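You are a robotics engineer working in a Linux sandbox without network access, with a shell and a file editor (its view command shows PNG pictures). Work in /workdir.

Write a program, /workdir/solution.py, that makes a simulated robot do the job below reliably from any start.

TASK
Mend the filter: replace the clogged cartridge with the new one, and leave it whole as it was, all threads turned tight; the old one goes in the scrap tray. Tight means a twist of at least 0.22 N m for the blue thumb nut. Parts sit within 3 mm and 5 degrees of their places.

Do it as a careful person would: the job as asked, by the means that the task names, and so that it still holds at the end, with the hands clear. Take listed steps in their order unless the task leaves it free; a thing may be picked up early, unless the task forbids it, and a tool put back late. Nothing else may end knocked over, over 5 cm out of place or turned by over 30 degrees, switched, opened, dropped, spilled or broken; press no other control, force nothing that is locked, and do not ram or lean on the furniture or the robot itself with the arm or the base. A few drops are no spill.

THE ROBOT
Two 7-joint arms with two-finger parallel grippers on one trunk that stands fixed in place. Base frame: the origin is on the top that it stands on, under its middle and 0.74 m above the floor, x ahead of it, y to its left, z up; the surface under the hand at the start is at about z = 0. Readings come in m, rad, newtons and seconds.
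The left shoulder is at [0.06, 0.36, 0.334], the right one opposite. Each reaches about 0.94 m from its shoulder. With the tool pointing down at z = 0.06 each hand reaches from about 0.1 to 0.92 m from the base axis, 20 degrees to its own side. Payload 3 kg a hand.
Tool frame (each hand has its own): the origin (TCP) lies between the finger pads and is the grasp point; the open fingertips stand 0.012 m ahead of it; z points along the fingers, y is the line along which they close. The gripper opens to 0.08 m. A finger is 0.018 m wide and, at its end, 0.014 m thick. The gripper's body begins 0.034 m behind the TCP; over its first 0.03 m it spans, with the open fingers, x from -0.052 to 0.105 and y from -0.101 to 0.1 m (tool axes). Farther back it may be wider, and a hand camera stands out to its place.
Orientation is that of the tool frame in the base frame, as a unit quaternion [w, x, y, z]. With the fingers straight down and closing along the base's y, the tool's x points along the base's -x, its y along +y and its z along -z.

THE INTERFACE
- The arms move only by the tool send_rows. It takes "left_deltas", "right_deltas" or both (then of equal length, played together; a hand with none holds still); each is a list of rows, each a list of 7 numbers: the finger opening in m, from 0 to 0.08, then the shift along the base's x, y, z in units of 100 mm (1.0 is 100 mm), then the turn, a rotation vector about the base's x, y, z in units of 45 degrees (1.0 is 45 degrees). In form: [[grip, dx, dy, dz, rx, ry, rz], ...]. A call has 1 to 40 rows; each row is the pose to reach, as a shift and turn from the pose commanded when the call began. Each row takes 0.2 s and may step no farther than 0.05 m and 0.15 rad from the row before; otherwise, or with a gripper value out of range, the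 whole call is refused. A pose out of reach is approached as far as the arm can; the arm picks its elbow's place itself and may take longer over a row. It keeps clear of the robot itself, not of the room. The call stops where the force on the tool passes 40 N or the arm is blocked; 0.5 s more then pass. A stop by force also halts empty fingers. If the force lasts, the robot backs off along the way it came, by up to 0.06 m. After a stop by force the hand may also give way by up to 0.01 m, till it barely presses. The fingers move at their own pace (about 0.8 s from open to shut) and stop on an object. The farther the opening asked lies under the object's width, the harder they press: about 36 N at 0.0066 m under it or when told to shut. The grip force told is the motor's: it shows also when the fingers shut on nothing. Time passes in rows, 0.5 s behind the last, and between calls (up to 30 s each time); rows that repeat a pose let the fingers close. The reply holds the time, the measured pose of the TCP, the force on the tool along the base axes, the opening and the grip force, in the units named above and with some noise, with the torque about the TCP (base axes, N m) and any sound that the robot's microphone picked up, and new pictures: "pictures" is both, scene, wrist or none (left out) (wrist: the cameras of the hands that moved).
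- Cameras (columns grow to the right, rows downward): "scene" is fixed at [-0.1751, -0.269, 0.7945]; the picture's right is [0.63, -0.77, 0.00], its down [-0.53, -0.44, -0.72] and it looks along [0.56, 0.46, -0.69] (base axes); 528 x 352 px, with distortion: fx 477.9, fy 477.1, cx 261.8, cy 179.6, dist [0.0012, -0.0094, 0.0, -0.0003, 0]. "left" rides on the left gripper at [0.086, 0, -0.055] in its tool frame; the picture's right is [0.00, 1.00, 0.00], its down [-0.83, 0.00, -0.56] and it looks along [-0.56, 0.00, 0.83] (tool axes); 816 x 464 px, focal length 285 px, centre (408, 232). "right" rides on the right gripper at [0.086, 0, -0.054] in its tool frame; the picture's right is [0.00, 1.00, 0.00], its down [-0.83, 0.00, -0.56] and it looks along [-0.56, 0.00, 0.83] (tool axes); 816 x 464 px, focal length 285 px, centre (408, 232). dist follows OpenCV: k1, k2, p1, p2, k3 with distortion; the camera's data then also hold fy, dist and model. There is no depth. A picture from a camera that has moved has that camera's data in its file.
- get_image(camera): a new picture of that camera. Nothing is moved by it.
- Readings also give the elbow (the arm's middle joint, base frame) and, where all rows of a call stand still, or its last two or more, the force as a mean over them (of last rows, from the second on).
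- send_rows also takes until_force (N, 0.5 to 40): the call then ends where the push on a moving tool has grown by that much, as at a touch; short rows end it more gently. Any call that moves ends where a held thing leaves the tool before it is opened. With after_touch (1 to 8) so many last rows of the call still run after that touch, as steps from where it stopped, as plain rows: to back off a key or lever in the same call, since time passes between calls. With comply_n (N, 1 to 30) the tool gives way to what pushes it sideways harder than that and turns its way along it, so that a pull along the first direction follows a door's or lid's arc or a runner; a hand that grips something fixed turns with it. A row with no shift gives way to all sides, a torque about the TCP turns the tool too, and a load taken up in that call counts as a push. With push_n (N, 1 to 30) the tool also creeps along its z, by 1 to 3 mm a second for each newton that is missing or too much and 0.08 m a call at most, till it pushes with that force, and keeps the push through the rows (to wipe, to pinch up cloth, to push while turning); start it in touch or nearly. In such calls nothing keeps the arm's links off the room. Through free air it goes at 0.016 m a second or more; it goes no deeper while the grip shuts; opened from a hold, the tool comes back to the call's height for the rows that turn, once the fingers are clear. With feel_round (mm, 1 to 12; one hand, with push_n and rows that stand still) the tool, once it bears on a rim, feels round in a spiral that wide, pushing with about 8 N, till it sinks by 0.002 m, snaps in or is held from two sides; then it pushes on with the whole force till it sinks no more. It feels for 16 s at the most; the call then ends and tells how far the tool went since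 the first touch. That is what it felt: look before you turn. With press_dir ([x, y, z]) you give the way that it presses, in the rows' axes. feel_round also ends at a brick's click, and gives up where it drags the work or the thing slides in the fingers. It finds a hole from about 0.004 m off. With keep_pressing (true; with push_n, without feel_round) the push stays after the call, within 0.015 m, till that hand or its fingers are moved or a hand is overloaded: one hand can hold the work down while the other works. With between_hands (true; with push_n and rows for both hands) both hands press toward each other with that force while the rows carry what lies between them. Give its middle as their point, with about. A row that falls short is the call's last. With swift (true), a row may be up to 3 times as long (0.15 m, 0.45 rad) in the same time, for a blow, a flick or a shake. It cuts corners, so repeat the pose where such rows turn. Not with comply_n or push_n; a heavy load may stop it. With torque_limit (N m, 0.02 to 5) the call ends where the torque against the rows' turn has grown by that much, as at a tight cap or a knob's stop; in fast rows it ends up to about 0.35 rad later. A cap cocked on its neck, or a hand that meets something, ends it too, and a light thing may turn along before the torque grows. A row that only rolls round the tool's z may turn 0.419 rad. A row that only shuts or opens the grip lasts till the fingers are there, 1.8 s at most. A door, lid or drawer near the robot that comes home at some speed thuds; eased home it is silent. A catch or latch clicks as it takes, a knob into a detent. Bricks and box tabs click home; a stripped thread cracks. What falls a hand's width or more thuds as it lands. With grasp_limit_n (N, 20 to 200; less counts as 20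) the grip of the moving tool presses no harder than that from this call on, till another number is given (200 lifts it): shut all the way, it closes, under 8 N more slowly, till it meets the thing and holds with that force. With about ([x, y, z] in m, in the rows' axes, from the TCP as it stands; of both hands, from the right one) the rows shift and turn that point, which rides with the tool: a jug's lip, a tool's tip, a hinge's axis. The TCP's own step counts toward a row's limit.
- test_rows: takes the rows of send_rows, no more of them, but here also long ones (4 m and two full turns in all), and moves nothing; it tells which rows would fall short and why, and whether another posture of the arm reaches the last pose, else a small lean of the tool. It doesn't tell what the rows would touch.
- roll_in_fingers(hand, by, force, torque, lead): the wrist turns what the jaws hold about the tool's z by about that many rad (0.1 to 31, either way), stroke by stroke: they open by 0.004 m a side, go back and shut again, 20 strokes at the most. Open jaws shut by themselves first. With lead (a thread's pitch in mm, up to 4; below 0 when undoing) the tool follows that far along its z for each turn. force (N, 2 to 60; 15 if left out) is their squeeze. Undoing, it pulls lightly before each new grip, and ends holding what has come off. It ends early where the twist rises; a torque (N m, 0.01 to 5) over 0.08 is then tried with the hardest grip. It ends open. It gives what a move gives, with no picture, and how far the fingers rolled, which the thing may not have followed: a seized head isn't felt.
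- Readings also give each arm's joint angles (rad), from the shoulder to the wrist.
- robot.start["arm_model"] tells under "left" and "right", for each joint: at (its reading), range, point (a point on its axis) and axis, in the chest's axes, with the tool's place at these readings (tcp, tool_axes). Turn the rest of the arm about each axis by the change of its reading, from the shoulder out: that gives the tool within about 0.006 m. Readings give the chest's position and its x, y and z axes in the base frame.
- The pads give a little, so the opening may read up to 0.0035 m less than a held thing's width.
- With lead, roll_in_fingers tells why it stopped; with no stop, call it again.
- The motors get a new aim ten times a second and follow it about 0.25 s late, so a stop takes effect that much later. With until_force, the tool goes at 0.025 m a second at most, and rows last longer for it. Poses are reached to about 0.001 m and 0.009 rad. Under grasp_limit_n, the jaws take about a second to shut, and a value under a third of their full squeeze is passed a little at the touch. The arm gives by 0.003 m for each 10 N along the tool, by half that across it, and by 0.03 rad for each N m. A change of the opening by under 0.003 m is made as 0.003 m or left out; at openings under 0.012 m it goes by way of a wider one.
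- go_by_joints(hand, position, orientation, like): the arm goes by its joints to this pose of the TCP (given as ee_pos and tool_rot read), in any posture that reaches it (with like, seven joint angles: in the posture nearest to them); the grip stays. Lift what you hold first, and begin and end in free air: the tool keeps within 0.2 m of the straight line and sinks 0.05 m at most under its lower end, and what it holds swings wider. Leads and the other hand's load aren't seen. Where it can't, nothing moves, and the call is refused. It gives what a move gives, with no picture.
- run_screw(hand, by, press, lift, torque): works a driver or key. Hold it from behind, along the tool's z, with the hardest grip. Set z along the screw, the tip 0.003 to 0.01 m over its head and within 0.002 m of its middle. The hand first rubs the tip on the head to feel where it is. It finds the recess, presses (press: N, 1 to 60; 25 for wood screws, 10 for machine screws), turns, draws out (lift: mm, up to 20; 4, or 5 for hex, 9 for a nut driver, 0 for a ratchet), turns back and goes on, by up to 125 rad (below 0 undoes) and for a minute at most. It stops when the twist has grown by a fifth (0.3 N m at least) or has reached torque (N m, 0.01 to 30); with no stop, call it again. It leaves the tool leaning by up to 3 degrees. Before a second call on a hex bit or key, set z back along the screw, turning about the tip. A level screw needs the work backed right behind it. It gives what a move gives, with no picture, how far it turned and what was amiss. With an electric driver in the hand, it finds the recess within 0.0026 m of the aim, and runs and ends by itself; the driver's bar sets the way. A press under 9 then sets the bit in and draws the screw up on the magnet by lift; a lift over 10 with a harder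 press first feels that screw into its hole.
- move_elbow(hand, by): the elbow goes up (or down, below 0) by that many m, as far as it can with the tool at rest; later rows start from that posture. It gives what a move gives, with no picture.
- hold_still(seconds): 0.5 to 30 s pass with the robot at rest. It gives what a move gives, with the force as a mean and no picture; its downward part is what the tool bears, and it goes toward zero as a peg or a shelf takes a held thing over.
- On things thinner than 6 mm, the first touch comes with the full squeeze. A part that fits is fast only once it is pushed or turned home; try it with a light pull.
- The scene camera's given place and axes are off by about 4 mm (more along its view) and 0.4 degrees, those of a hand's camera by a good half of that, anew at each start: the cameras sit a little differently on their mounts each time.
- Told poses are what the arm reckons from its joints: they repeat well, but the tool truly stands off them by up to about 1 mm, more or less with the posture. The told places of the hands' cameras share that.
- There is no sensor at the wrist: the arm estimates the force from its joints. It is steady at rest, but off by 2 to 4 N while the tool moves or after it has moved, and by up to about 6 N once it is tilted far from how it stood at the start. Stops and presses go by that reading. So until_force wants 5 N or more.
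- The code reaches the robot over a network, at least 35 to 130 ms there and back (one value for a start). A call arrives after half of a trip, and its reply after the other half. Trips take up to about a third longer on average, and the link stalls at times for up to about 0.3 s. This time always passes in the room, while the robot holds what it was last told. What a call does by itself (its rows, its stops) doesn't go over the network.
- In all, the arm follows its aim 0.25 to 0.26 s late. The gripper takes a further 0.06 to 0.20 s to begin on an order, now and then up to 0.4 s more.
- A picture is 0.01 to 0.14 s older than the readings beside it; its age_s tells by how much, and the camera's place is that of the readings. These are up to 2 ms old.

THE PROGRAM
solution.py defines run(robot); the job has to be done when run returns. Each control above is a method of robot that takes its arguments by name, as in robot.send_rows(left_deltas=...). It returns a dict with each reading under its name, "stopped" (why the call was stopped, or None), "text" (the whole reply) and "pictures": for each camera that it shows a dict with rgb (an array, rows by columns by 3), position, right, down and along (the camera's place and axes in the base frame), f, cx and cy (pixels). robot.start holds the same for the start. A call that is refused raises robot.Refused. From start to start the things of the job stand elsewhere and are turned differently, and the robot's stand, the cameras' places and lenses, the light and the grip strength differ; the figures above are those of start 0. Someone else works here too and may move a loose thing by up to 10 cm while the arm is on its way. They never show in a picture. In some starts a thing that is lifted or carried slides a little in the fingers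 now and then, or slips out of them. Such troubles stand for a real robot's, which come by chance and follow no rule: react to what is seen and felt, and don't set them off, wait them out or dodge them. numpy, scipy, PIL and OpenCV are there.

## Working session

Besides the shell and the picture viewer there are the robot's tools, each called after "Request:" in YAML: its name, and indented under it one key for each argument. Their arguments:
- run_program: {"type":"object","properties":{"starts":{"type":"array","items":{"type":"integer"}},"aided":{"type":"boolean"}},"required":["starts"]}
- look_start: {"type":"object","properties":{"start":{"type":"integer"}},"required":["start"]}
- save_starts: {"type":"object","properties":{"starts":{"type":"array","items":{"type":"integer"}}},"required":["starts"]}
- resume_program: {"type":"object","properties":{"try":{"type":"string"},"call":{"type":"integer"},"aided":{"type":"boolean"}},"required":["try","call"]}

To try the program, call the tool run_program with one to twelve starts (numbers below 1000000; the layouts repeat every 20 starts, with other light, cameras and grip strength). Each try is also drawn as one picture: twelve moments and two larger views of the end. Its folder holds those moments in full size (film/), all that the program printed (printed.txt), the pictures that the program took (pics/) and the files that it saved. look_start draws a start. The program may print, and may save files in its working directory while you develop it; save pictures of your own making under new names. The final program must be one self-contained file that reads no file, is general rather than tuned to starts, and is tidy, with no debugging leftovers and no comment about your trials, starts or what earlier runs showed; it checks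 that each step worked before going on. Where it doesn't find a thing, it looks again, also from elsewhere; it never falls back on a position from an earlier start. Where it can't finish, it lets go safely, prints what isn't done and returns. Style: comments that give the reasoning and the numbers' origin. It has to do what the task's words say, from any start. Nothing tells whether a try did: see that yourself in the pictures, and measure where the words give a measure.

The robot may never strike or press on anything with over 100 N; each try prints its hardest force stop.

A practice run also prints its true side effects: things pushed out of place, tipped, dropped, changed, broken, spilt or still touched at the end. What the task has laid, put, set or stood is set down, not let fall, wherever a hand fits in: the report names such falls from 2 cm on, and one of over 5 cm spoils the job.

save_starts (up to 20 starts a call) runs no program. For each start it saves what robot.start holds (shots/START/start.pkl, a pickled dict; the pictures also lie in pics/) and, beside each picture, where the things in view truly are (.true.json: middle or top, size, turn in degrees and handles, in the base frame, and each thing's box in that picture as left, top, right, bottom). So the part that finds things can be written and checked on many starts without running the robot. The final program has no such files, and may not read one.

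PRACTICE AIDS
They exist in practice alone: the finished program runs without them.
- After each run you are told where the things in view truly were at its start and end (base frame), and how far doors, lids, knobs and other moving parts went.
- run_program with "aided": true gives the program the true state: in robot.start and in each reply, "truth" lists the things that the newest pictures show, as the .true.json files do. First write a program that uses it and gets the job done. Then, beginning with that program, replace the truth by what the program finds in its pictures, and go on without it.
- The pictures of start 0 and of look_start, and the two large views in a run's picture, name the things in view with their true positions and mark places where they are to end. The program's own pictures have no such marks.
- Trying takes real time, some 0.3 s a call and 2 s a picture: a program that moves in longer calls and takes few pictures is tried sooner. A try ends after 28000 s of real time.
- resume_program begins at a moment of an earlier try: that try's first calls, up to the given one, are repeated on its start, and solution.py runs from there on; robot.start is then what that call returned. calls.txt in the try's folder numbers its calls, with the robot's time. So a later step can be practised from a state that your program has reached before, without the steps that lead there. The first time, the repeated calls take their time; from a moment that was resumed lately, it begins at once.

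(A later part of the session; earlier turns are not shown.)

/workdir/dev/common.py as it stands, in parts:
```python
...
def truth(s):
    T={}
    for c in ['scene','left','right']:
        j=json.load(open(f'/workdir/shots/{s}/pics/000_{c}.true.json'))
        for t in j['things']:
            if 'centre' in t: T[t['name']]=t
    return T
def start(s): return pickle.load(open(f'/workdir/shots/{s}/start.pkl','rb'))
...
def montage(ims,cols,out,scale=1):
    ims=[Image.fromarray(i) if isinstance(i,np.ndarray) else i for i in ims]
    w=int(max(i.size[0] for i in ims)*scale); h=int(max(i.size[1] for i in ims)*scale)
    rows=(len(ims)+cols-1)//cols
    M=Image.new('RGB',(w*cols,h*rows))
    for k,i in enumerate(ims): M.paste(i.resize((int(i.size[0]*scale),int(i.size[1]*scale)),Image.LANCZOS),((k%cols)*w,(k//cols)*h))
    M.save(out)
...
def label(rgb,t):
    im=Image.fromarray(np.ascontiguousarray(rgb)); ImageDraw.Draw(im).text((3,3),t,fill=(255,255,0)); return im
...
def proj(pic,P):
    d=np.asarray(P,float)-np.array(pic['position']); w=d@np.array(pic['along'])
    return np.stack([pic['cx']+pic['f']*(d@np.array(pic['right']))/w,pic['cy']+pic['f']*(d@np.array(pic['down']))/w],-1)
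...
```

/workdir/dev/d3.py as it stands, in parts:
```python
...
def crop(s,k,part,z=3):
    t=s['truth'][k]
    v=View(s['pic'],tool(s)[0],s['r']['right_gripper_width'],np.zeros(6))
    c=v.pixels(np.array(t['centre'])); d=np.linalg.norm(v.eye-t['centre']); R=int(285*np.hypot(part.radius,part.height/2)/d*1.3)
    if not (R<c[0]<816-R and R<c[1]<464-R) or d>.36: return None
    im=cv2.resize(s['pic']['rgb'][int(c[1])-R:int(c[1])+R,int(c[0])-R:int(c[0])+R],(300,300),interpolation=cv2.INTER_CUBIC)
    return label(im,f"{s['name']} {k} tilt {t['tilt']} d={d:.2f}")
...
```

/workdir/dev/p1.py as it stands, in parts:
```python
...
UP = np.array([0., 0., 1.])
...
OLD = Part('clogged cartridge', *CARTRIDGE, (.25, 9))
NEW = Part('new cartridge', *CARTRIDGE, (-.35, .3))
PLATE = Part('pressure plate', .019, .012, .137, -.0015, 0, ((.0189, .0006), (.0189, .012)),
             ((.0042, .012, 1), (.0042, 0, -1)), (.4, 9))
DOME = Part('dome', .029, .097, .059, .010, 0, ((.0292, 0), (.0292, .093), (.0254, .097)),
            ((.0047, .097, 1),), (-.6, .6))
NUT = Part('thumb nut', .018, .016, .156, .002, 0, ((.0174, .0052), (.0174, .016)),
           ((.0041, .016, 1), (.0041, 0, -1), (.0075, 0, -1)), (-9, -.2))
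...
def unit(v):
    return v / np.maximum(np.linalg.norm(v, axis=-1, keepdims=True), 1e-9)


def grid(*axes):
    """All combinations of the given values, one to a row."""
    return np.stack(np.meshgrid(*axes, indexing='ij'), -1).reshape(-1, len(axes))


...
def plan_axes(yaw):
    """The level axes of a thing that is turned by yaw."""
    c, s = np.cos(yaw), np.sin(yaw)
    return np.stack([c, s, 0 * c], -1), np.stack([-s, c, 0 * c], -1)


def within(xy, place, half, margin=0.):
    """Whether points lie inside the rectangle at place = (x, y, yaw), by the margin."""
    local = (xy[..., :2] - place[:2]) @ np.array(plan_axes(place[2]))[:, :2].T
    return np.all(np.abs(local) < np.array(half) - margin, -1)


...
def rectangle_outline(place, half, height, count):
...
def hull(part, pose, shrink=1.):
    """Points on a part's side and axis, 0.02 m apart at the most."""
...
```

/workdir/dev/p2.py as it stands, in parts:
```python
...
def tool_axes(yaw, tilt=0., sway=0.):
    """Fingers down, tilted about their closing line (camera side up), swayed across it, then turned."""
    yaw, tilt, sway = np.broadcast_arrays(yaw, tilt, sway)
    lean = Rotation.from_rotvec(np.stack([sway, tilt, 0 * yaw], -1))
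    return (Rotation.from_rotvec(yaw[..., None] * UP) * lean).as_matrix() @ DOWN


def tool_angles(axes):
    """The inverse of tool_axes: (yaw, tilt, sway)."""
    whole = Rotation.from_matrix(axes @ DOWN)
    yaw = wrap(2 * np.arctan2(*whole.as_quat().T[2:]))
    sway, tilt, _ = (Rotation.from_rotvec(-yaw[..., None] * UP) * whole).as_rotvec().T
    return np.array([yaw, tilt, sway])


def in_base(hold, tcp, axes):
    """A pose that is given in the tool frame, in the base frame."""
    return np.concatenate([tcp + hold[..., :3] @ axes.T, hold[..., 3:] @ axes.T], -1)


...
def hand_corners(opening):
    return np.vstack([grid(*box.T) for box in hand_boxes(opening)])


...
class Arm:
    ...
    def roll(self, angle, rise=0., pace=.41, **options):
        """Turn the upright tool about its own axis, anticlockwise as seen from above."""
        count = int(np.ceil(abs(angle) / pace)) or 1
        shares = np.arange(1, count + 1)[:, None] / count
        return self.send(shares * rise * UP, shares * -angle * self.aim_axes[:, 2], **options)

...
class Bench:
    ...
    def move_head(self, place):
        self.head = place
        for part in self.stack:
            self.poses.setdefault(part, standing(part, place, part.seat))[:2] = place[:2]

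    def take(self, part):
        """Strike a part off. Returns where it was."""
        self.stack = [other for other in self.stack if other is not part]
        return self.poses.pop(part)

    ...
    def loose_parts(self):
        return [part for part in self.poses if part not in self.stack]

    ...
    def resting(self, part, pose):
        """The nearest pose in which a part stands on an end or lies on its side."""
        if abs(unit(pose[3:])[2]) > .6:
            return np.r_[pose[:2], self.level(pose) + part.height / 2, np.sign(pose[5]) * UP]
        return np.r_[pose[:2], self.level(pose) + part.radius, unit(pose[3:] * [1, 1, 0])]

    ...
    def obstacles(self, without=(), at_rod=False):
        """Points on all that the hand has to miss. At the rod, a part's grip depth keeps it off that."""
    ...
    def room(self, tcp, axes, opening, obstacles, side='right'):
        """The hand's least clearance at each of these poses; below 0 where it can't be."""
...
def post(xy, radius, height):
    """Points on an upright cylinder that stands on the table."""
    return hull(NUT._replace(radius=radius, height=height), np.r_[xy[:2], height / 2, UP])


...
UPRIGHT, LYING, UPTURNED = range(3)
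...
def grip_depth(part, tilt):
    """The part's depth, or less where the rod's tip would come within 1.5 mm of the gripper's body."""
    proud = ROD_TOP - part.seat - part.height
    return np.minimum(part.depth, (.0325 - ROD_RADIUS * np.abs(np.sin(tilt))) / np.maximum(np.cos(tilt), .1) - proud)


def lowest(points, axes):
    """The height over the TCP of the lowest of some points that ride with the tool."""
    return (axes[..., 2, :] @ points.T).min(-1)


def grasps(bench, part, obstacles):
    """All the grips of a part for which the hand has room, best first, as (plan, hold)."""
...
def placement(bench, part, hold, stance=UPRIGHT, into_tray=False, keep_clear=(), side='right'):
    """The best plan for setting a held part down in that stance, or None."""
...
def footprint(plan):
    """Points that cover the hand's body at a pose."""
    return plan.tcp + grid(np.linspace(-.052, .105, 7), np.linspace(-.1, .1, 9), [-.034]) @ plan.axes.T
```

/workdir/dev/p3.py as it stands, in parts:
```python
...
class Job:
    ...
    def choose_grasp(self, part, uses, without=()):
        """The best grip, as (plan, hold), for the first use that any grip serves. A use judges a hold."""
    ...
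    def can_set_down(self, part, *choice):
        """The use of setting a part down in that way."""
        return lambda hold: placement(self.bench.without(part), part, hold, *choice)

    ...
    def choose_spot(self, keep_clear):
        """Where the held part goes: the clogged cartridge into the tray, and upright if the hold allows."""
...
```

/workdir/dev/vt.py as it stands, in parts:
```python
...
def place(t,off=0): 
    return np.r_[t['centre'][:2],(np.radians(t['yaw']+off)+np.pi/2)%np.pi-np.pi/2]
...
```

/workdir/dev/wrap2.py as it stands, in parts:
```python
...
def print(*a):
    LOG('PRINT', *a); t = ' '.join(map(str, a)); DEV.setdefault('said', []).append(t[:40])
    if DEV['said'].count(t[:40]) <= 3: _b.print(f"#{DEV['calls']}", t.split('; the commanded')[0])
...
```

```bash
cd /workdir && cat > dev/t2.py <<'E'
import sys,time; sys.path.insert(0,'dev')
from vt import *
class FR:
    def __init__(s): s.start=start(0)
def bench_at(s, upto):
    """The bench of layout s after the parts down to `upto` came off."""
    T=truth(s); J=Job(FR()); b=J.bench; t=T['scrap tray']; b.tray=place(t,90)
    b.board=np.r_[b.tray[:2]-.225*plan_axes(b.tray[2])[1][:2],b.tray[2]]; b.move_head(place(T['filter head'],90)); b.poses[NEW]=np.r_[T['new cartridge']['centre'],UP]
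    for part in (NUT,DOME,PLATE,OLD)[:upto]:
        if part is NUT: hold=np.r_[0,0,NUT.height/2-NUT.depth,-UP]
        else: g,hold=J.choose_grasp(part,[J.can_set_down(part,UPRIGHT,part is OLD)])
        b.take(part); J.hand.part,J.hand.hold=part,hold
        spot = PLATE in b.stack and placement(b, PLATE, np.r_[0, 0, PLATE.height / 2, -UP])
        p,_=J.choose_spot([footprint(spot)] if part is DOME and spot else ()); b.poses[part]=b.resting(part,in_base(hold,*p))
    J.hand.part=None
    return J
if __name__=='__main__':
    J=bench_at(7,4); b=J.bench
    for a in range(0,180,15):
        b.poses[NEW]=np.r_[.259,-.316,.029,np.cos(np.radians(a)),np.sin(np.radians(a)),0]
        g=grasps(b,NEW,b.obstacles([NEW]))
        print(a,len(g),[np.degrees(tool_angles(p.axes)).round().tolist() for p,h in g[:3]], bool(J.choose_grasp(NEW,[fits_over_rod])))
E
python dev/t2.py; python - <<'E'
import sys; sys.path.insert(0,'/workdir/dev')
from common import *
am=start(0)['arm_model']; import pprint; pprint.pprint(am['right'],width=200)
for s in range(20):
    T=truth(s); print(s,[ (k.split()[-1],T[k]['centre'][:2]) for k in ('filter board','filter leaflet','new cartridge','filter head') if k in T], T.get('filter leaflet',{}).get('size'))
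E
```

```text
0 5 [[0.0, 30.0, 0.0], [0.0, 37.0, 0.0], [4.0, 29.0, 16.0]] False
15 6 [[15.0, 30.0, 0.0], [15.0, 38.0, 0.0], [18.0, 22.0, 15.0]] False
30 6 [[30.0, 37.0, 0.0], [30.0, 30.0, 0.0], [34.0, 29.0, 16.0]] False
45 3 [[45.0, 37.0, 0.0], [45.0, 45.0, 0.0], [45.0, 30.0, 0.0]] False
60 1 [[60.0, 45.0, 0.0]] False
75 0 [] False
90 0 [] False
105 0 [] False
120 0 [] False
135 0 [] False
150 1 [[-30.0, 37.0, 0.0]] False
165 5 [[-15.0, 38.0, 0.0], [-15.0, 30.0, 0.0], [-15.0, 45.0, 0.0]] False
{'at': [0.71332, -0.31835, 0.19059, 2.18323, 0.06178, 1.27217, 0.87633],
 'axis': [[0.0, 0.0, 1.0], [-0.6544, 0.7562, 0.0], [-0.2367, -0.2048, 0.9497], [-0.7786, 0.6248, -0.0593], [0.6117, 0.7343, -0.2945], [-0.7684, 0.64, -0.0003], [0.0001, -0.0005, -1.0]],
 'point': [[0.06, -0.36, 0.0], [0.06, -0.36, 0.0], [-0.0148, -0.4247, 0.3002], [0.0331, -0.3626, 0.3255], [0.2796, -0.0587, 0.2911], [0.2796, -0.0587, 0.2911], [0.3359, 0.0089, 0.1841]],
 'range': [[-2.86234, 2.86234], [-1.72788, 1.72788], [-2.86234, 2.86234], [0.10472, 3.03687], [-2.86234, 2.86234], [-0.57596, 3.12414], [-3.64774, 2.07694]],
 'slides': [False, False, False, False, False, False, False],
 'tcp': [0.3359, 0.0088, 0.0841],
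 'tool_axes': [[-1.0, 0.0, -0.0001], [0.0, 1.0, -0.0005], [0.0001, -0.0005, -1.0]]}
0 [('board', [0.321, 0.23]), ('leaflet', [0.59, 0.04]), ('cartridge', [0.319, -0.058]), ('head', [0.294, 0.206])] [0.42, 0.193, 0.265]
1 [('board', [0.366, 0.055]), ('leaflet', [0.64, -0.159]), ('cartridge', [0.354, -0.197]), ('head', [0.399, 0.076])] [0.42, 0.193, 0.265]
2 [('board', [0.367, -0.004]), ('cartridge', [0.354, -0.244]), ('head', [0.333, -0.076])] None
3 [('board', [0.358, 0.172]), ('leaflet', [0.634, -0.134]), ('cartridge', [0.413, -0.06]), ('head', [0.406, 0.194])] [0.42, 0.193, 0.265]
4 [('board', [0.356, 0.046]), ('leaflet', [0.63, -0.227]), ('cartridge', [0.355, -0.173]), ('head', [0.306, 0.066])] [0.42, 0.193, 0.265]
5 [('leaflet', [0.634, -0.275]), ('cartridge', [0.436, -0.273]), ('head', [0.373, 0.018])] [0.42, 0.193, 0.265]
6 [('board', [0.359, -0.012]), ('leaflet', [0.624, -0.252]), ('cartridge', [0.403, -0.266]), ('head', [0.392, 0.002])] [0.42, 0.193, 0.265]
7 [('leaflet', [0.645, -0.205]), ('cartridge', [0.347, -0.294]), ('head', [0.344, 0.009])] [0.42, 0.193, 0.265]
8 [('board', [0.366, 0.051]), ('leaflet', [0.636, -0.18]), ('cartridge', [0.36, -0.195]), ('head', [0.374, 0.021])] [0.42, 0.193, 0.265]
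9 [('board', [0.373, 0.06]), ('leaflet', [0.636, -0.18]), ('cartridge', [0.39, -0.228]), ('head', [0.32, 0.072])] [0.42, 0.193, 0.265]
10 [('board', [0.374, 0.041]), ('leaflet', [0.633, -0.173]), ('cartridge', [0.341, -0.168]), ('head', [0.326, 0.05])] [0.42, 0.193, 0.265]
11 [('board', [0.371, -0.02]), ('leaflet', [0.628, -0.289]), ('cartridge', [0.41, -0.292]), ('head', [0.31, 0.011])] [0.42, 0.193, 0.265]
12 [('leaflet', [0.638, -0.297]), ('cartridge', [0.44, -0.275]), ('head', [0.38, -0.084])] [0.42, 0.193, 0.265]
13 [('board', [0.367, -0.048]), ('leaflet', [0.64, -0.267]), ('cartridge', [0.472, -0.257]), ('head', [0.334, -0.111])] [0.42, 0.193, 0.265]
14 [('leaflet', [0.648, -0.279]), ('cartridge', [0.398, -0.231]), ('head', [0.353, -0.024])] [0.42, 0.193, 0.265]
15 [('leaflet', [0.64, -0.196]), ('cartridge', [0.427, -0.24]), ('head', [0.35, -0.059])] [0.42, 0.193, 0.265]
16 [('board', [0.321, 0.18]), ('leaflet', [0.577, -0.081]), ('cartridge', [0.287, -0.03]), ('head', [0.355, 0.144])] [0.42, 0.193, 0.265]
17 [('board', [0.352, 0.075]), ('leaflet', [0.614, -0.176]), ('cartridge', [0.345, -0.221]), ('head', [0.403, 0.072])] [0.42, 0.193, 0.265]
18 [('board', [0.359, 0.058]), ('leaflet', [0.635, -0.176]), ('cartridge', [0.342, -0.232]), ('head', [0.361, 0.082])] [0.42, 0.193, 0.265]
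19 [('board', [0.364, 0.055]), ('leaflet', [0.644, -0.184]), ('cartridge', [0.444, -0.199]), ('head', [0.332, 0.005])] [0.42, 0.193, 0.265]
```

```bash
cd /workdir && for d in runs/01[0-9]_* runs/020_*; do f=$d/log.txt; [ -f $f ] || continue; grep -n -B1 -A6 'fingers are empty' $f | grep '||\|empty' | cut -c1-260 | sed "s|^|$(basename $d) |" | sed 's/ F=.*q7=[-0-9.]*//' ; done | head -60
```

```text
016_start10 141-  #112 t=202/350 r go<travel<set_down<take_off p=[414.3, 32.4, 202.0] heard: thud stopped in row 7 (right hand): the held thing left the tool || plate=[0.414, 0.036, 0.015] tilt 0 yaw -2.0
016_start10 142:PRINT Setback: the fingers are empty.
016_start16 86-  #71 t=136/245 r go<travel<set_down<take_off p=[224.5, 129.9, 202.7] heard: thud stopped in row 20 (right hand): the held thing left the tool || nut=[0.224, 0.13, 0.018] tilt 6 yaw -129.0
016_start16 87:PRINT Setback: the fingers are empty.
016_start16 88-  #72 t=136/246 r jaws<take_stock p=[224.5, 129.9, 202.6] || nut=[0.223, 0.13, 0.017] tilt 0 yaw -129.0
016_start5 197-  #152 t=264/425 r go<rise<rise_clear<pick p=[436.6, -273.4, 235.7] heard: thud stopped in row 8 (right hand): the held thing left the tool || new=[0.479, -0.273, 0.029] tilt 91 yaw 88.0
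016_start5 198:PRINT Setback: the fingers are empty.
016_start5 330-  #247 t=431/653 r go<rise<rise_clear<pick p=[384.3, -217.6, 184.2] stopped in row 5 (right hand): the held thing left the tool || new=[0.38, -0.213, 0.048] tilt 180 yaw 44.0
016_start5 331:PRINT Setback: the fingers are empty.
016_start5 445-  #329 t=553/829 r go<rise<rise_clear<pick p=[447.2, -134.6, 174.9] stopped in row 4 (right hand): the held thing left the tool || dome=[0.448, -0.134, 0.059] tilt 4 yaw -147.0
016_start5 446:PRINT Setback: the fingers are empty.
016_start5 447-  #330 t=554/830 r jaws<take_stock p=[447.2, -134.6, 174.9] || dome=[0.447, -0.141, 0.058] tilt 0 yaw -157.0
016_start9 259-  #196 t=345/544 r go<rise<rise_clear<pick p=[436.8, -30.7, 179.1] stopped in row 4 (right hand): the held thing left the tool || dome=[0.438, -0.03, 0.058] tilt 0 yaw -110.0
016_start9 260:PRINT Setback: the fingers are empty.
017_start10 195-  #132 t=472/677 r go<rise<rise_clear<pick p=[378.1, -88.8, 274.0] heard: thud stopped in row 9 (right hand): the held thing left the tool || dome=[0.378, -0.087, 0.058] tilt 0 yaw -20.0
017_start10 196:PRINT Setback: the fingers are empty.
018_start9 88-  #58 t=238/298 r go<travel<set_down<take_off p=[439.4, -62.3, 201.8] heard: thud stopped in row 6 (right hand): the held thing left the tool || plate=[0.411, -0.032, 0.015] tilt 0 yaw -80.0
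018_start9 89:PRINT Setback: the fingers are empty.
020_start42 208-  #154 t=283/454 r go<rise<rise_clear<pick p=[354.4, -244.1, 225.8] heard: thud stopped in row 7 (right hand): the held thing left the tool || new=[0.354, -0.244, 0.048] tilt 0 yaw -130.0
020_start42 209:PRINT Setback: the fingers are empty.
020_start44 122-  #94 t=175/317 r touch_down<set_down<take_off p=[440.7, 141.1, 206.4] heard: thud stopped in row 14 (right hand): the held thing left the tool || dome=[0.441, 0.141, 0.058] tilt 0 yaw -67.0
020_start44 123:PRINT Setback: the fingers are empty.
020_start44 198-  #144 t=252/401 r go<rise<rise_clear<pick p=[306.2, 66.2, 209.7] stopped in row 4 (right hand): the held thing left the tool || old=[0.306, 0.066, 0.098] tilt 0 yaw -77.0
020_start44 199:PRINT Setback: the fingers are empty.
020_start57 232-  #172 t=300/463 r go<rise<rise_clear<pick p=[294.9, -46.5, 199.9] heard: thud stopped in row 9 (right hand): the held thing left the tool || plate=[0.296, -0.048, 0.015] tilt 0 yaw -63.0
020_start57 233:PRINT Setback: the fingers are empty.
```

```bash
cd /workdir && for s in 60 61 62 63 65 67 69 70 73 76 78 79; do echo "== $s"; grep 'DROP' runs/021_start$s/printed.txt | cut -c1-150; done; python - <<'E'
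import sys; sys.path.insert(0,'/workdir/dev')
from common import *
ims=[]
for s in (60,69,67,70,73):
    im=Image.open(f'/workdir/runs/021_start{s}/film.png'); ims.append(im.crop((640,600,1280,1000)))
    ims.append(im.crop((0,600,640,1000)))
montage(ims,4,'/workdir/dev/a.png',.75)
E
```

```text
== 60
#136 DROP clogged cartridge from [0.28, 0.22, 0.27] -> [0.37, 0.349, 0.029] tilt 90
== 61
#73 DROP thumb nut from [0.27, 0.08, 0.2] -> [0.274, 0.075, 0.017] tilt 0
#102 DROP dome from [0.41, -0.09, 0.28] -> [0.409, -0.087, 0.058] tilt 0
#221 DROP dome from [0.4, 0.08, 0.28] -> [0.512, -0.059, 0.037] tilt 88
== 62
#73 DROP thumb nut from [0.45, -0.12, 0.09] -> [0.446, -0.115, 0.017] tilt 0
#125 DROP pressure plate from [0.27, 0.08, 0.12] -> [0.267, 0.075, 0.015] tilt 0
#182 DROP new cartridge from [0.34, -0.08, 0.2] -> [0.333, -0.076, 0.098] tilt 0
== 63
#73 DROP thumb nut from [0.3, 0.17, 0.2] -> [0.309, 0.17, 0.017] tilt 0
#143 DROP clogged cartridge from [0.34, 0.19, 0.27] -> [0.015, 0.704, 0.021] tilt 90
== 65
#73 DROP thumb nut from [0.34, -0.13, 0.2] -> [0.351, -0.113, 0.017] tilt 0
#125 DROP dome from [0.43, -0.14, 0.17] -> [0.432, -0.145, 0.058] tilt 0
#157 DROP pressure plate from [0.27, -0.1, 0.2] -> [0.27, -0.115, 0.015] tilt 0
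== 67
#94 DROP dome from [0.43, 0.06, 0.28] -> [0.568, 0.045, 0.054] tilt 142
#280 DROP clogged cartridge from [0.43, -0.1, 0.23] -> [0.467, -0.214, 0.03] tilt 90
#482 DROP clogged cartridge from [0.35, 0.0, 0.27] -> [0.524, 0.065, 0.021] tilt 90
== 69
#96 DROP dome from [0.45, 0.16, 0.2] -> [0.45, 0.16, 0.058] tilt 0
#147 DROP clogged cartridge from [0.34, 0.18, 0.27] -> [0.323, 0.197, 0.03] tilt 90
== 70
#95 DROP dome from [0.29, -0.09, 0.27] -> [0.292, -0.099, 0.058] tilt 0
#192 DROP pressure plate from [0.33, 0.05, 0.2] -> [0.543, 0.075, 0.006] tilt 0
== 73
#71 DROP thumb nut from [0.38, -0.31, 0.2] -> [0.385, -0.315, 0.017] tilt 0
#143 DROP clogged cartridge from [0.35, 0.17, 0.16] -> [0.399, 0.109, 0.058] tilt 100
== 76
#96 DROP dome from [0.24, 0.05, 0.2] -> [0.237, 0.049, 0.058] tilt 0
#126 DROP pressure plate from [0.36, -0.1, 0.2] -> [0.357, -0.076, 0.015] tilt 0
#189 DROP clogged cartridge from [0.31, 0.21, 0.27] -> [0.24, 0.171, 0.029] tilt 90
== 78
#72 DROP thumb nut from [0.31, 0.02, 0.2] -> [0.283, -0.011, 0.017] tilt 180
#164 DROP new cartridge from [0.36, 0.08, 0.22] -> [0.36, 0.082, 0.098] tilt 0
#277 DROP thumb nut from [0.36, 0.08, 0.2] -> [0.361, 0.082, 0.171] tilt 0
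== 79
#96 DROP dome from [0.4, 0.14, 0.21] -> [0.311, 0.119, 0.038] tilt 90
#125 DROP pressure plate from [0.31, -0.09, 0.2] -> [0.414, -0.171, 0.027] tilt 90
#209 DROP pressure plate from [0.41, -0.16, 0.21] -> [0.414, -0.162, 0.027] tilt 90
```

View /workdir/dev/a.png

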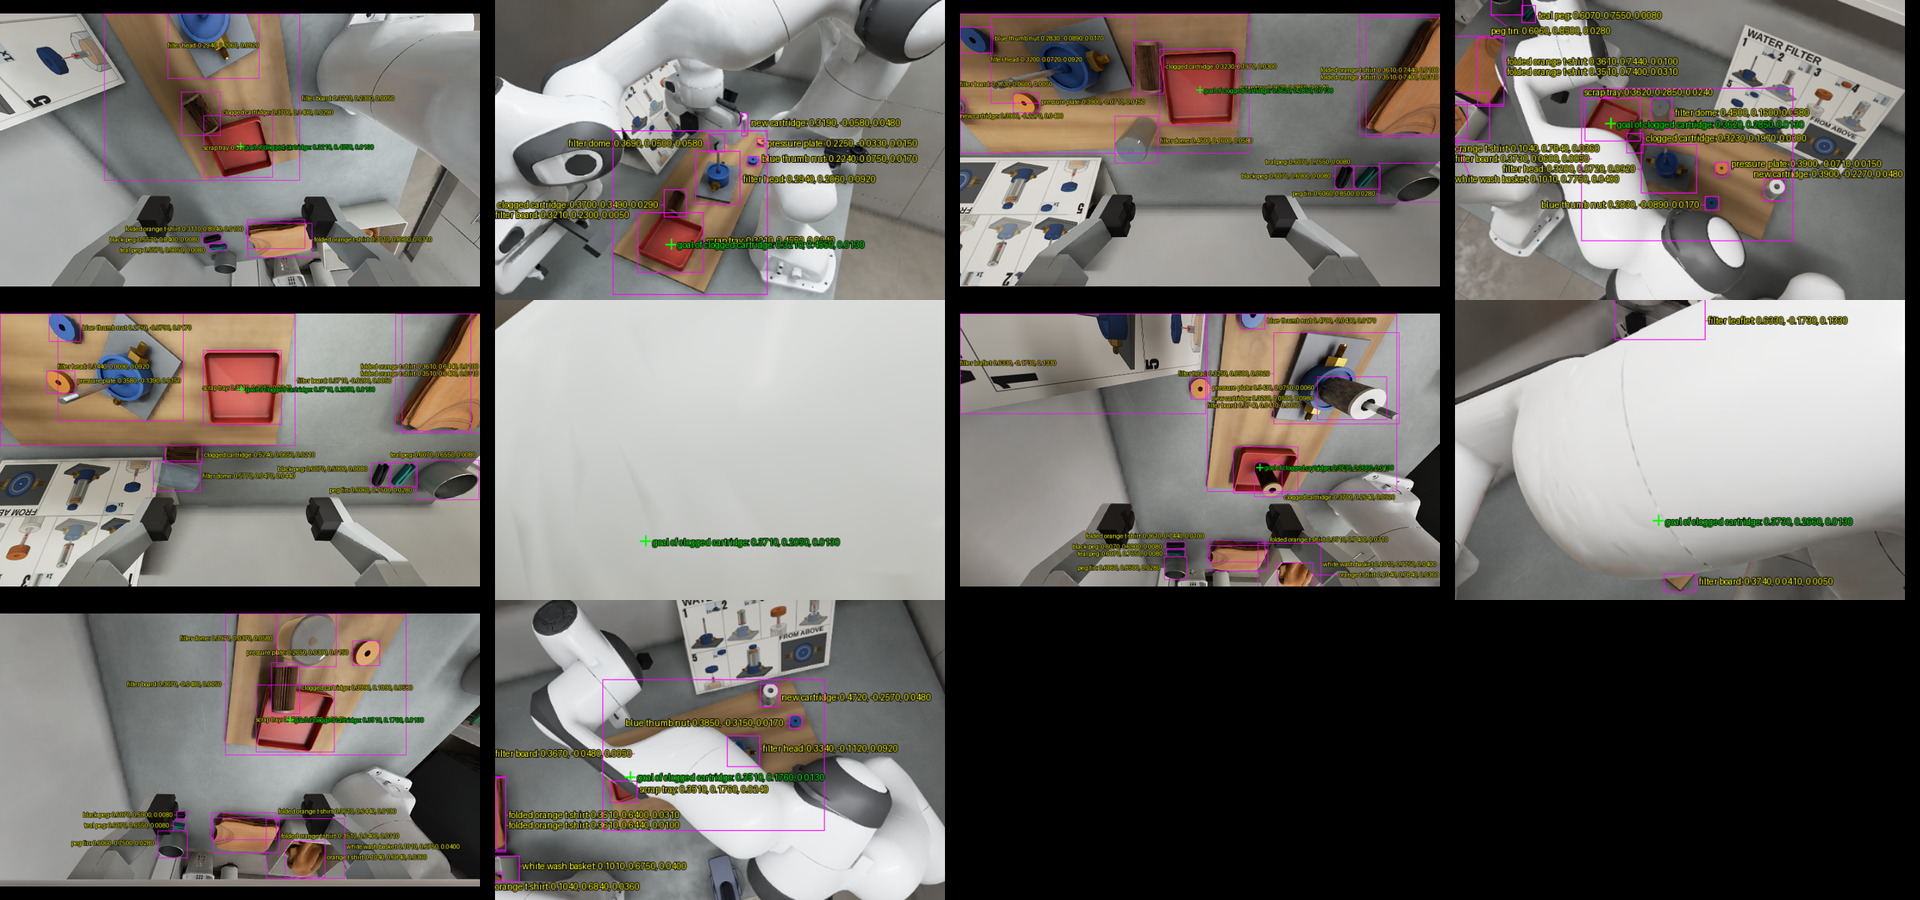

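```bash
cd /workdir && cat > dev/t3.py <<'E'
# random landing poses for the planner (development only)
import sys,time; sys.path.insert(0,'dev')
from t2 import *
from scipy.spatial import cKDTree
def solid(b,part):
    """2D points that a landed part can't overlap."""
    P=[rectangle_outline(b.head,BASE_HALF,0,40)[0],rectangle_outline(b.tray,TRAY_HALF,0,40)[0]]
    P+=[hull(p,q) for p,q in b.poses.items() if p is not part and p not in b.stack]
    P+=[post(s,.1,.02) for s in SHOULDERS.values()]
    ly=b.board[1]-.23
    P+=[np.column_stack([np.full(80,b.board[0]+.178),np.linspace(ly-.21,ly+.21,80),np.zeros(80)])]
    return np.vstack(P)[:,:2]
def overlaps(b,part,pose,S):
    if within(pose,b.head,BASE_HALF) or within(pose,b.tray,TRAY_HALF): return True
    d=S-pose[:2]
    if abs(pose[5])>.9: return np.hypot(*d.T).min()<part.radius
    a=pose[3:5]; n=np.array([-a[1],a[0]])
    return ((abs(d@a)<part.height/2)&(abs(d@n)<part.radius)).any()
def sample(J,part,src,rng):
    b=J.bench; S=solid(b,part)
    while True:
        xy=src(rng)+rng.normal(0,.05,2); a=rng.uniform(0,2*np.pi)
        flat=part.height<.05
        pose=np.r_[xy,0,0,0,1] if flat else np.r_[xy,0,np.cos(a),np.sin(a),0]
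        if overlaps(b,part,pose,S): continue
        n=np.array([-np.sin(a),np.cos(a)])
        for _ in range(int(rng.exponential(.02 if flat else .05)/.002)):
            q=pose.copy(); q[:2]+=.002*n
            if overlaps(b,part,q,S): break
            pose=q
        if pose[0]<b.board[0]+.17: return b.resting(part,pose)
if __name__=='__main__':
    rng=np.random.default_rng(0); cases=[]
    for s in range(20):
        J=bench_at(s,4); b=J.bench
        for part in (NEW,OLD,DOME,PLATE,NUT):
            home=b.poses[part].copy(); keep=dict(b.poses)
            src=lambda r:home[:2]+(b.head[:2]-home[:2])*np.clip(r.uniform(-.5,1.5),0,1)
            for k in range(10):
                pose=sample(J,part,src,rng)
                cases.append(dict(s=s,part=part.name,pose=pose,board=b.board,tray=b.tray,head=b.head,poses={p.name:v for p,v in keep.items()}))
    pickle.dump(cases,open('dev/cases.pkl','wb')); print(len(cases))
E
python dev/t3.py
cat > dev/t4.py <<'E'
import sys,time; sys.path.insert(0,'dev')
from t2 import *
cases=pickle.load(open('dev/cases.pkl','rb'))
def setup(c):
    J=Job(FR0); b=J.bench; b.stack=[]; b.board,b.tray,b.head=c['board'],c['tray'],c['head']
    b.poses={BYNAME[n]:v for n,v in c['poses'].items()}; part=BYNAME[c['part']]; b.poses[part]=c['pose']
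    return J,b,part
FR0=FR()
def where(b,part):
    p=b.poses[part]; H=hull(part,p)
    d=lambda P:np.linalg.norm(H[:,None,:2]-P[:,:2],axis=2).min()
    if d(rectangle_outline(b.tray,TRAY_HALF,0,40)[0])<.022: return 'tray'
    if np.hypot(*(p-np.r_[b.head[:2],0,0,0,0])[:2])<.14: return 'head'
    if H[:,0].max()>b.board[0]+.1: return 'back'
    r=np.hypot(*(p[:2]-SHOULDERS['right'][:2]))
    return 'near' if r<.3 else 'far' if r>.68 else 'other'
if __name__=='__main__':
    from collections import Counter
    C=Counter(); N=Counter(); t0=time.time()
    for c in cases:
        J,b,part=setup(c); N[part.name]+=1
        if not grasps(b,part,b.obstacles(b.loose_parts())): C[part.name,where(b,part)]+=1
    print(N,time.time()-t0); print(*sorted(C.items()),sep='\n')
E
python dev/t4.py
```

```text
1000
Counter({'new cartridge': 200, 'clogged cartridge': 200, 'dome': 200, 'pressure plate': 200, 'thumb nut': 200}) 7.378330945968628
(('clogged cartridge', 'back'), 12)
(('clogged cartridge', 'far'), 8)
(('clogged cartridge', 'head'), 20)
(('clogged cartridge', 'near'), 1)
(('clogged cartridge', 'other'), 6)
(('clogged cartridge', 'tray'), 48)
(('dome', 'back'), 17)
(('dome', 'head'), 6)
(('dome', 'tray'), 3)
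(('new cartridge', 'back'), 10)
(('new cartridge', 'head'), 4)
(('new cartridge', 'near'), 8)
(('new cartridge', 'other'), 2)
(('pressure plate', 'back'), 1)
(('pressure plate', 'head'), 2)
(('pressure plate', 'near'), 1)
(('pressure plate', 'other'), 2)
(('thumb nut', 'head'), 6)
(('thumb nut', 'near'), 1)
(('thumb nut', 'other'), 1)
```

```bash
cd /workdir && cat > dev/t5.py <<'E'
import sys,time; sys.path.insert(0,'dev')
from t4 import *
from collections import Counter
def any_grasp(bench,part,obstacles,skews=(0,),alongs=(1,),margin=.022,least=LEAST_ROOM):
    pose=bench.poses[part]; spin,lean=grid(YAWS,TILTS).T
    stands=abs(pose[5])>.9
    for skew in (0,) if stands else np.radians(skews):
      op=2*part.radius/np.cos(skew)+.02*abs(np.tan(skew))+margin
      if op>OPEN:
          op=OPEN
          if op<2*part.radius/np.cos(skew)+.02*abs(np.tan(skew))+.005: continue
      for sg in (1,-1):
        axis=sg*Rotation.from_rotvec(skew*UP).apply(pose[3:])
        across = unit(np.cross(axis, [1., 0, 0] if abs(axis[2]) > .9 else UP))
        A = np.column_stack([np.cross(across, axis), across, axis]) @ tool_axes(spin, lean)
        usable = A[:, 2, 2] < -np.cos(MOST_TILT)
        for k in alongs:
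            along = part.height / 2 - grip_depth(part, lean) if axis[2]>.9 else k*max(0, part.height / 2 - END_GRIP) + 0 * lean
            tcp, axes = (pose[:3] + along[:, None] * sg*pose[3:])[usable], A[usable]
            tips = tcp[:, 2] + lowest(hand_corners(op)[:8], axes)
            tcp[:, 2] += np.clip(hull(part, pose)[:, 2].min() + .0015 - tips, 0, .005)
            if (bench.room(tcp, axes, op, obstacles)>least).any(): return True
    return False
if __name__=='__main__':
  bad=[]
  for c in cases:
    J,b,part=setup(c)
    if not grasps(b,part,b.obstacles(b.loose_parts())): bad.append(c)
  pickle.dump(bad,open('dev/bad.pkl','wb'))
  for name,kw in (('tight',dict(margin=.008)),('tight+mid',dict(margin=.008,alongs=(1,.5,0))),('skew',dict(skews=(0,20,-20,40,-40),alongs=(1,0))),('all',dict(margin=.008,skews=(0,20,-20,40,-40),alongs=(1,0))),('all end only',dict(margin=.008,skews=(0,20,-20,40,-40),alongs=(1,))),('all+1.3',dict(margin=.008,skews=(0,20,-20,40,-40),alongs=(1.3,1,0),least=.001))):
    C=Counter()
    for c in bad:
        J,b,part=setup(c)
        if not any_grasp(b,part,b.obstacles(b.loose_parts()),**kw): C[SHORT[part.name]+' '+where(b,part)]+=1
    print(name,sum(C.values()),'of',len(bad),sorted(C.items()),flush=True)
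E
python dev/t5.py
```

```text
tight 140 of 159 [('dome back', 16), ('dome head', 6), ('dome tray', 1), ('new back', 10), ('new head', 4), ('new near', 4), ('new other', 1), ('nut head', 5), ('nut near', 1), ('old back', 11), ('old far', 8), ('old head', 16), ('old near', 1), ('old other', 5), ('old tray', 45), ('plate back', 1), ('plate head', 2), ('plate near', 1), ('plate other', 2)]
tight+mid 121 of 159 [('dome back', 12), ('dome head', 2), ('dome tray', 1), ('new back', 9), ('new head', 3), ('new near', 4), ('new other', 1), ('nut head', 5), ('nut near', 1), ('old back', 11), ('old far', 8), ('old head', 15), ('old other', 5), ('old tray', 38), ('plate back', 1), ('plate head', 2), ('plate near', 1), ('plate other', 2)]
skew 102 of 159 [('dome back', 11), ('dome head', 2), ('new back', 10), ('new head', 3), ('new near', 3), ('new other', 1), ('nut head', 6), ('nut near', 1), ('nut other', 1), ('old back', 10), ('old far', 8), ('old head', 11), ('old other', 6), ('old tray', 23), ('plate back', 1), ('plate head', 2), ('plate near', 1), ('plate other', 2)]
all 91 of 159 [('dome back', 11), ('dome head', 2), ('new back', 9), ('new head', 2), ('new near', 3), ('new other', 1), ('nut head', 5), ('nut near', 1), ('old back', 10), ('old far', 8), ('old head', 9), ('old other', 5), ('old tray', 19), ('plate back', 1), ('plate head', 2), ('plate near', 1), ('plate other', 2)]
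all end only 100 of 159 [('dome back', 12), ('dome head', 4), ('new back', 9), ('new head', 3), ('new near', 3), ('new other', 1), ('nut head', 5), ('nut near', 1), ('old back', 10), ('old far', 8), ('old head', 9), ('old other', 5), ('old tray', 24), ('plate back', 1), ('plate head', 2), ('plate near', 1), ('plate other', 2)]
all+1.3 65 of 159 [('dome back', 7), ('dome head', 1), ('new back', 8), ('new head', 2), ('new near', 1), ('new other', 1), ('nut head', 4), ('nut near', 1), ('old back', 8), ('old far', 6), ('old head', 6), ('old other', 4), ('old tray', 12), ('plate head', 2), ('plate other', 2)]
```

```bash
cd /workdir && cat > dev/t6.py <<'E'
import sys,time; sys.path.insert(0,'dev')
from t5 import *
from t3 import solid, overlaps
bad=pickle.load(open('dev/bad.pkl','rb'))
A=tool_axes(*grid(YAWS,np.radians(np.arange(-60,61,15))).T)
TIP=hand_corners(0)[:8]
def pushes(b,part,roll,high):
    pose=b.poses[part]; S=solid(b,part); obstacles=b.obstacles(b.loose_parts()); H=hull(part,pose)
    a=np.arctan2(pose[4],pose[3]); flat=abs(pose[5])>.9
    for way in plan_axes(a+(np.arange(12)*np.pi/6 if flat else np.arange(4)*np.pi/2 if roll else np.arange(2)*np.pi))[0]:
        back=((H-pose[:3])@way).min()
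        for lift in (.002,part.radius*1.4) if high and not flat else (.002,):
            tcp=pose[:3]+(back-.003-(A@TIP[[1,3,5,7]].T*way[:,None]).sum(1).max(1))[:,None]*way
            tcp[:,2]=H[:,2].min()+lift-lowest(TIP,A)
            ok=b.room(tcp,A,0,np.vstack([obstacles]))>.002
            # the hand also has to miss the part itself
            ok&=b.room(tcp,A,0,H)>.001
            for d in np.arange(.02,.141,.02):
                q=pose.copy(); q[:2]+=d*way[:2]
                if overlaps(b,part._replace(radius=part.radius-.004,height=part.height-.004),q,S): break
                ok&=b.room(tcp+d*way,A,0,obstacles)>.002
                if not ok.any(): break
                yield b.resting(part,q)
if __name__=='__main__':
  for name,pk,kw in (('push axial',(0,0),{}),('push axial high',(0,1),{}),('push+roll high',(1,1),{}),('push+roll high+all',(1,1),dict(margin=.008,skews=(0,20,-20,40,-40),alongs=(1,0)))):
    C=Counter(); t0=time.time()
    for c in bad:
        J,b,part=setup(c); O=b.obstacles(b.loose_parts())
        if any_grasp(b,part,O,**kw): continue
        for q in list(pushes(b,part,*pk)):
            b.poses[part]=q
            if any_grasp(b,part,O,**kw): break
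        else:
            b.poses[part]=c['pose']; C[SHORT[part.name]+' '+where(b,part)]+=1
    print(name,sum(C.values()),'of',len(bad),sorted(C.items()),round(time.time()-t0),flush=True)
E
python dev/t6.py
```

```text
push axial 144 of 159 [('dome back', 17), ('dome head', 6), ('dome tray', 1), ('new back', 10), ('new head', 4), ('new near', 7), ('new other', 2), ('nut head', 3), ('nut near', 1), ('old back', 12), ('old far', 8), ('old head', 18), ('old near', 1), ('old other', 6), ('old tray', 46), ('plate head', 2)] 5
push axial high 87 of 159 [('dome back', 6), ('dome head', 5), ('new back', 5), ('new head', 3), ('new near', 3), ('new other', 1), ('nut head', 3), ('nut near', 1), ('old back', 10), ('old far', 8), ('old head', 8), ('old other', 4), ('old tray', 28), ('plate head', 2)] 13
push+roll high 68 of 159 [('dome back', 3), ('dome head', 2), ('new back', 3), ('new head', 2), ('new near', 2), ('new other', 1), ('nut head', 3), ('nut near', 1), ('old back', 8), ('old far', 7), ('old head', 8), ('old other', 3), ('old tray', 23), ('plate head', 2)] 21
push+roll high+all 43 of 159 [('dome back', 3), ('new back', 1), ('new head', 2), ('new other', 1), ('nut head', 3), ('nut near', 1), ('old back', 6), ('old far', 7), ('old head', 5), ('old other', 3), ('old tray', 9), ('plate head', 2)] 19
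```

```bash
cd /workdir && cat > dev/v12.py <<'E'
import sys; sys.path.insert(0,'dev')
from vt import *
ims=[]
for s in range(20):
    S=start(s)
    for cam,side in (('scene','right'),('scene','left'),('left','right'),('right','left')):
        pic=S['pictures'][cam]; tcp=np.array(S[side+'_ee_pos']); ax=Rotation.from_quat(np.roll(S[side+'_tool_rot'],-1)).as_matrix()
        C=tcp+grid([-.052,.105],[-.101,.101],[-.1,-.034])@ax.T
        if ((C-pic['position'])@pic['along']).min()<.05: continue
        uv=proj(pic,C); h,w=pic['rgb'].shape[:2]
        if uv.min()<-5 or uv[:,0].max()>w+5 or uv[:,1].max()>h+5: continue
        k=4; im=cv2.resize(pic['rgb'],None,fx=k,fy=k,interpolation=cv2.INTER_CUBIC)
        for i in range(8):
            for j in (1,2,4):
                if not i&j: cv2.line(im,tuple((uv[i]*k).astype(int)),tuple((uv[i|j]*k).astype(int)),(0,255,0),1)
        lo=np.maximum(uv.min(0)-20,0).astype(int)*k; hi=(uv.max(0)+20).astype(int)*k
        c=im[lo[1]:hi[1],lo[0]:hi[0]]; f=400/max(c.shape[:2])
        ims.append(label(cv2.resize(c,None,fx=f,fy=f,interpolation=cv2.INTER_AREA),f'{s} {cam} {side}'))
print(len(ims)); montage(ims[:16],4,'dev/a.png')
E
python dev/v12.py
```

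```text
18
```

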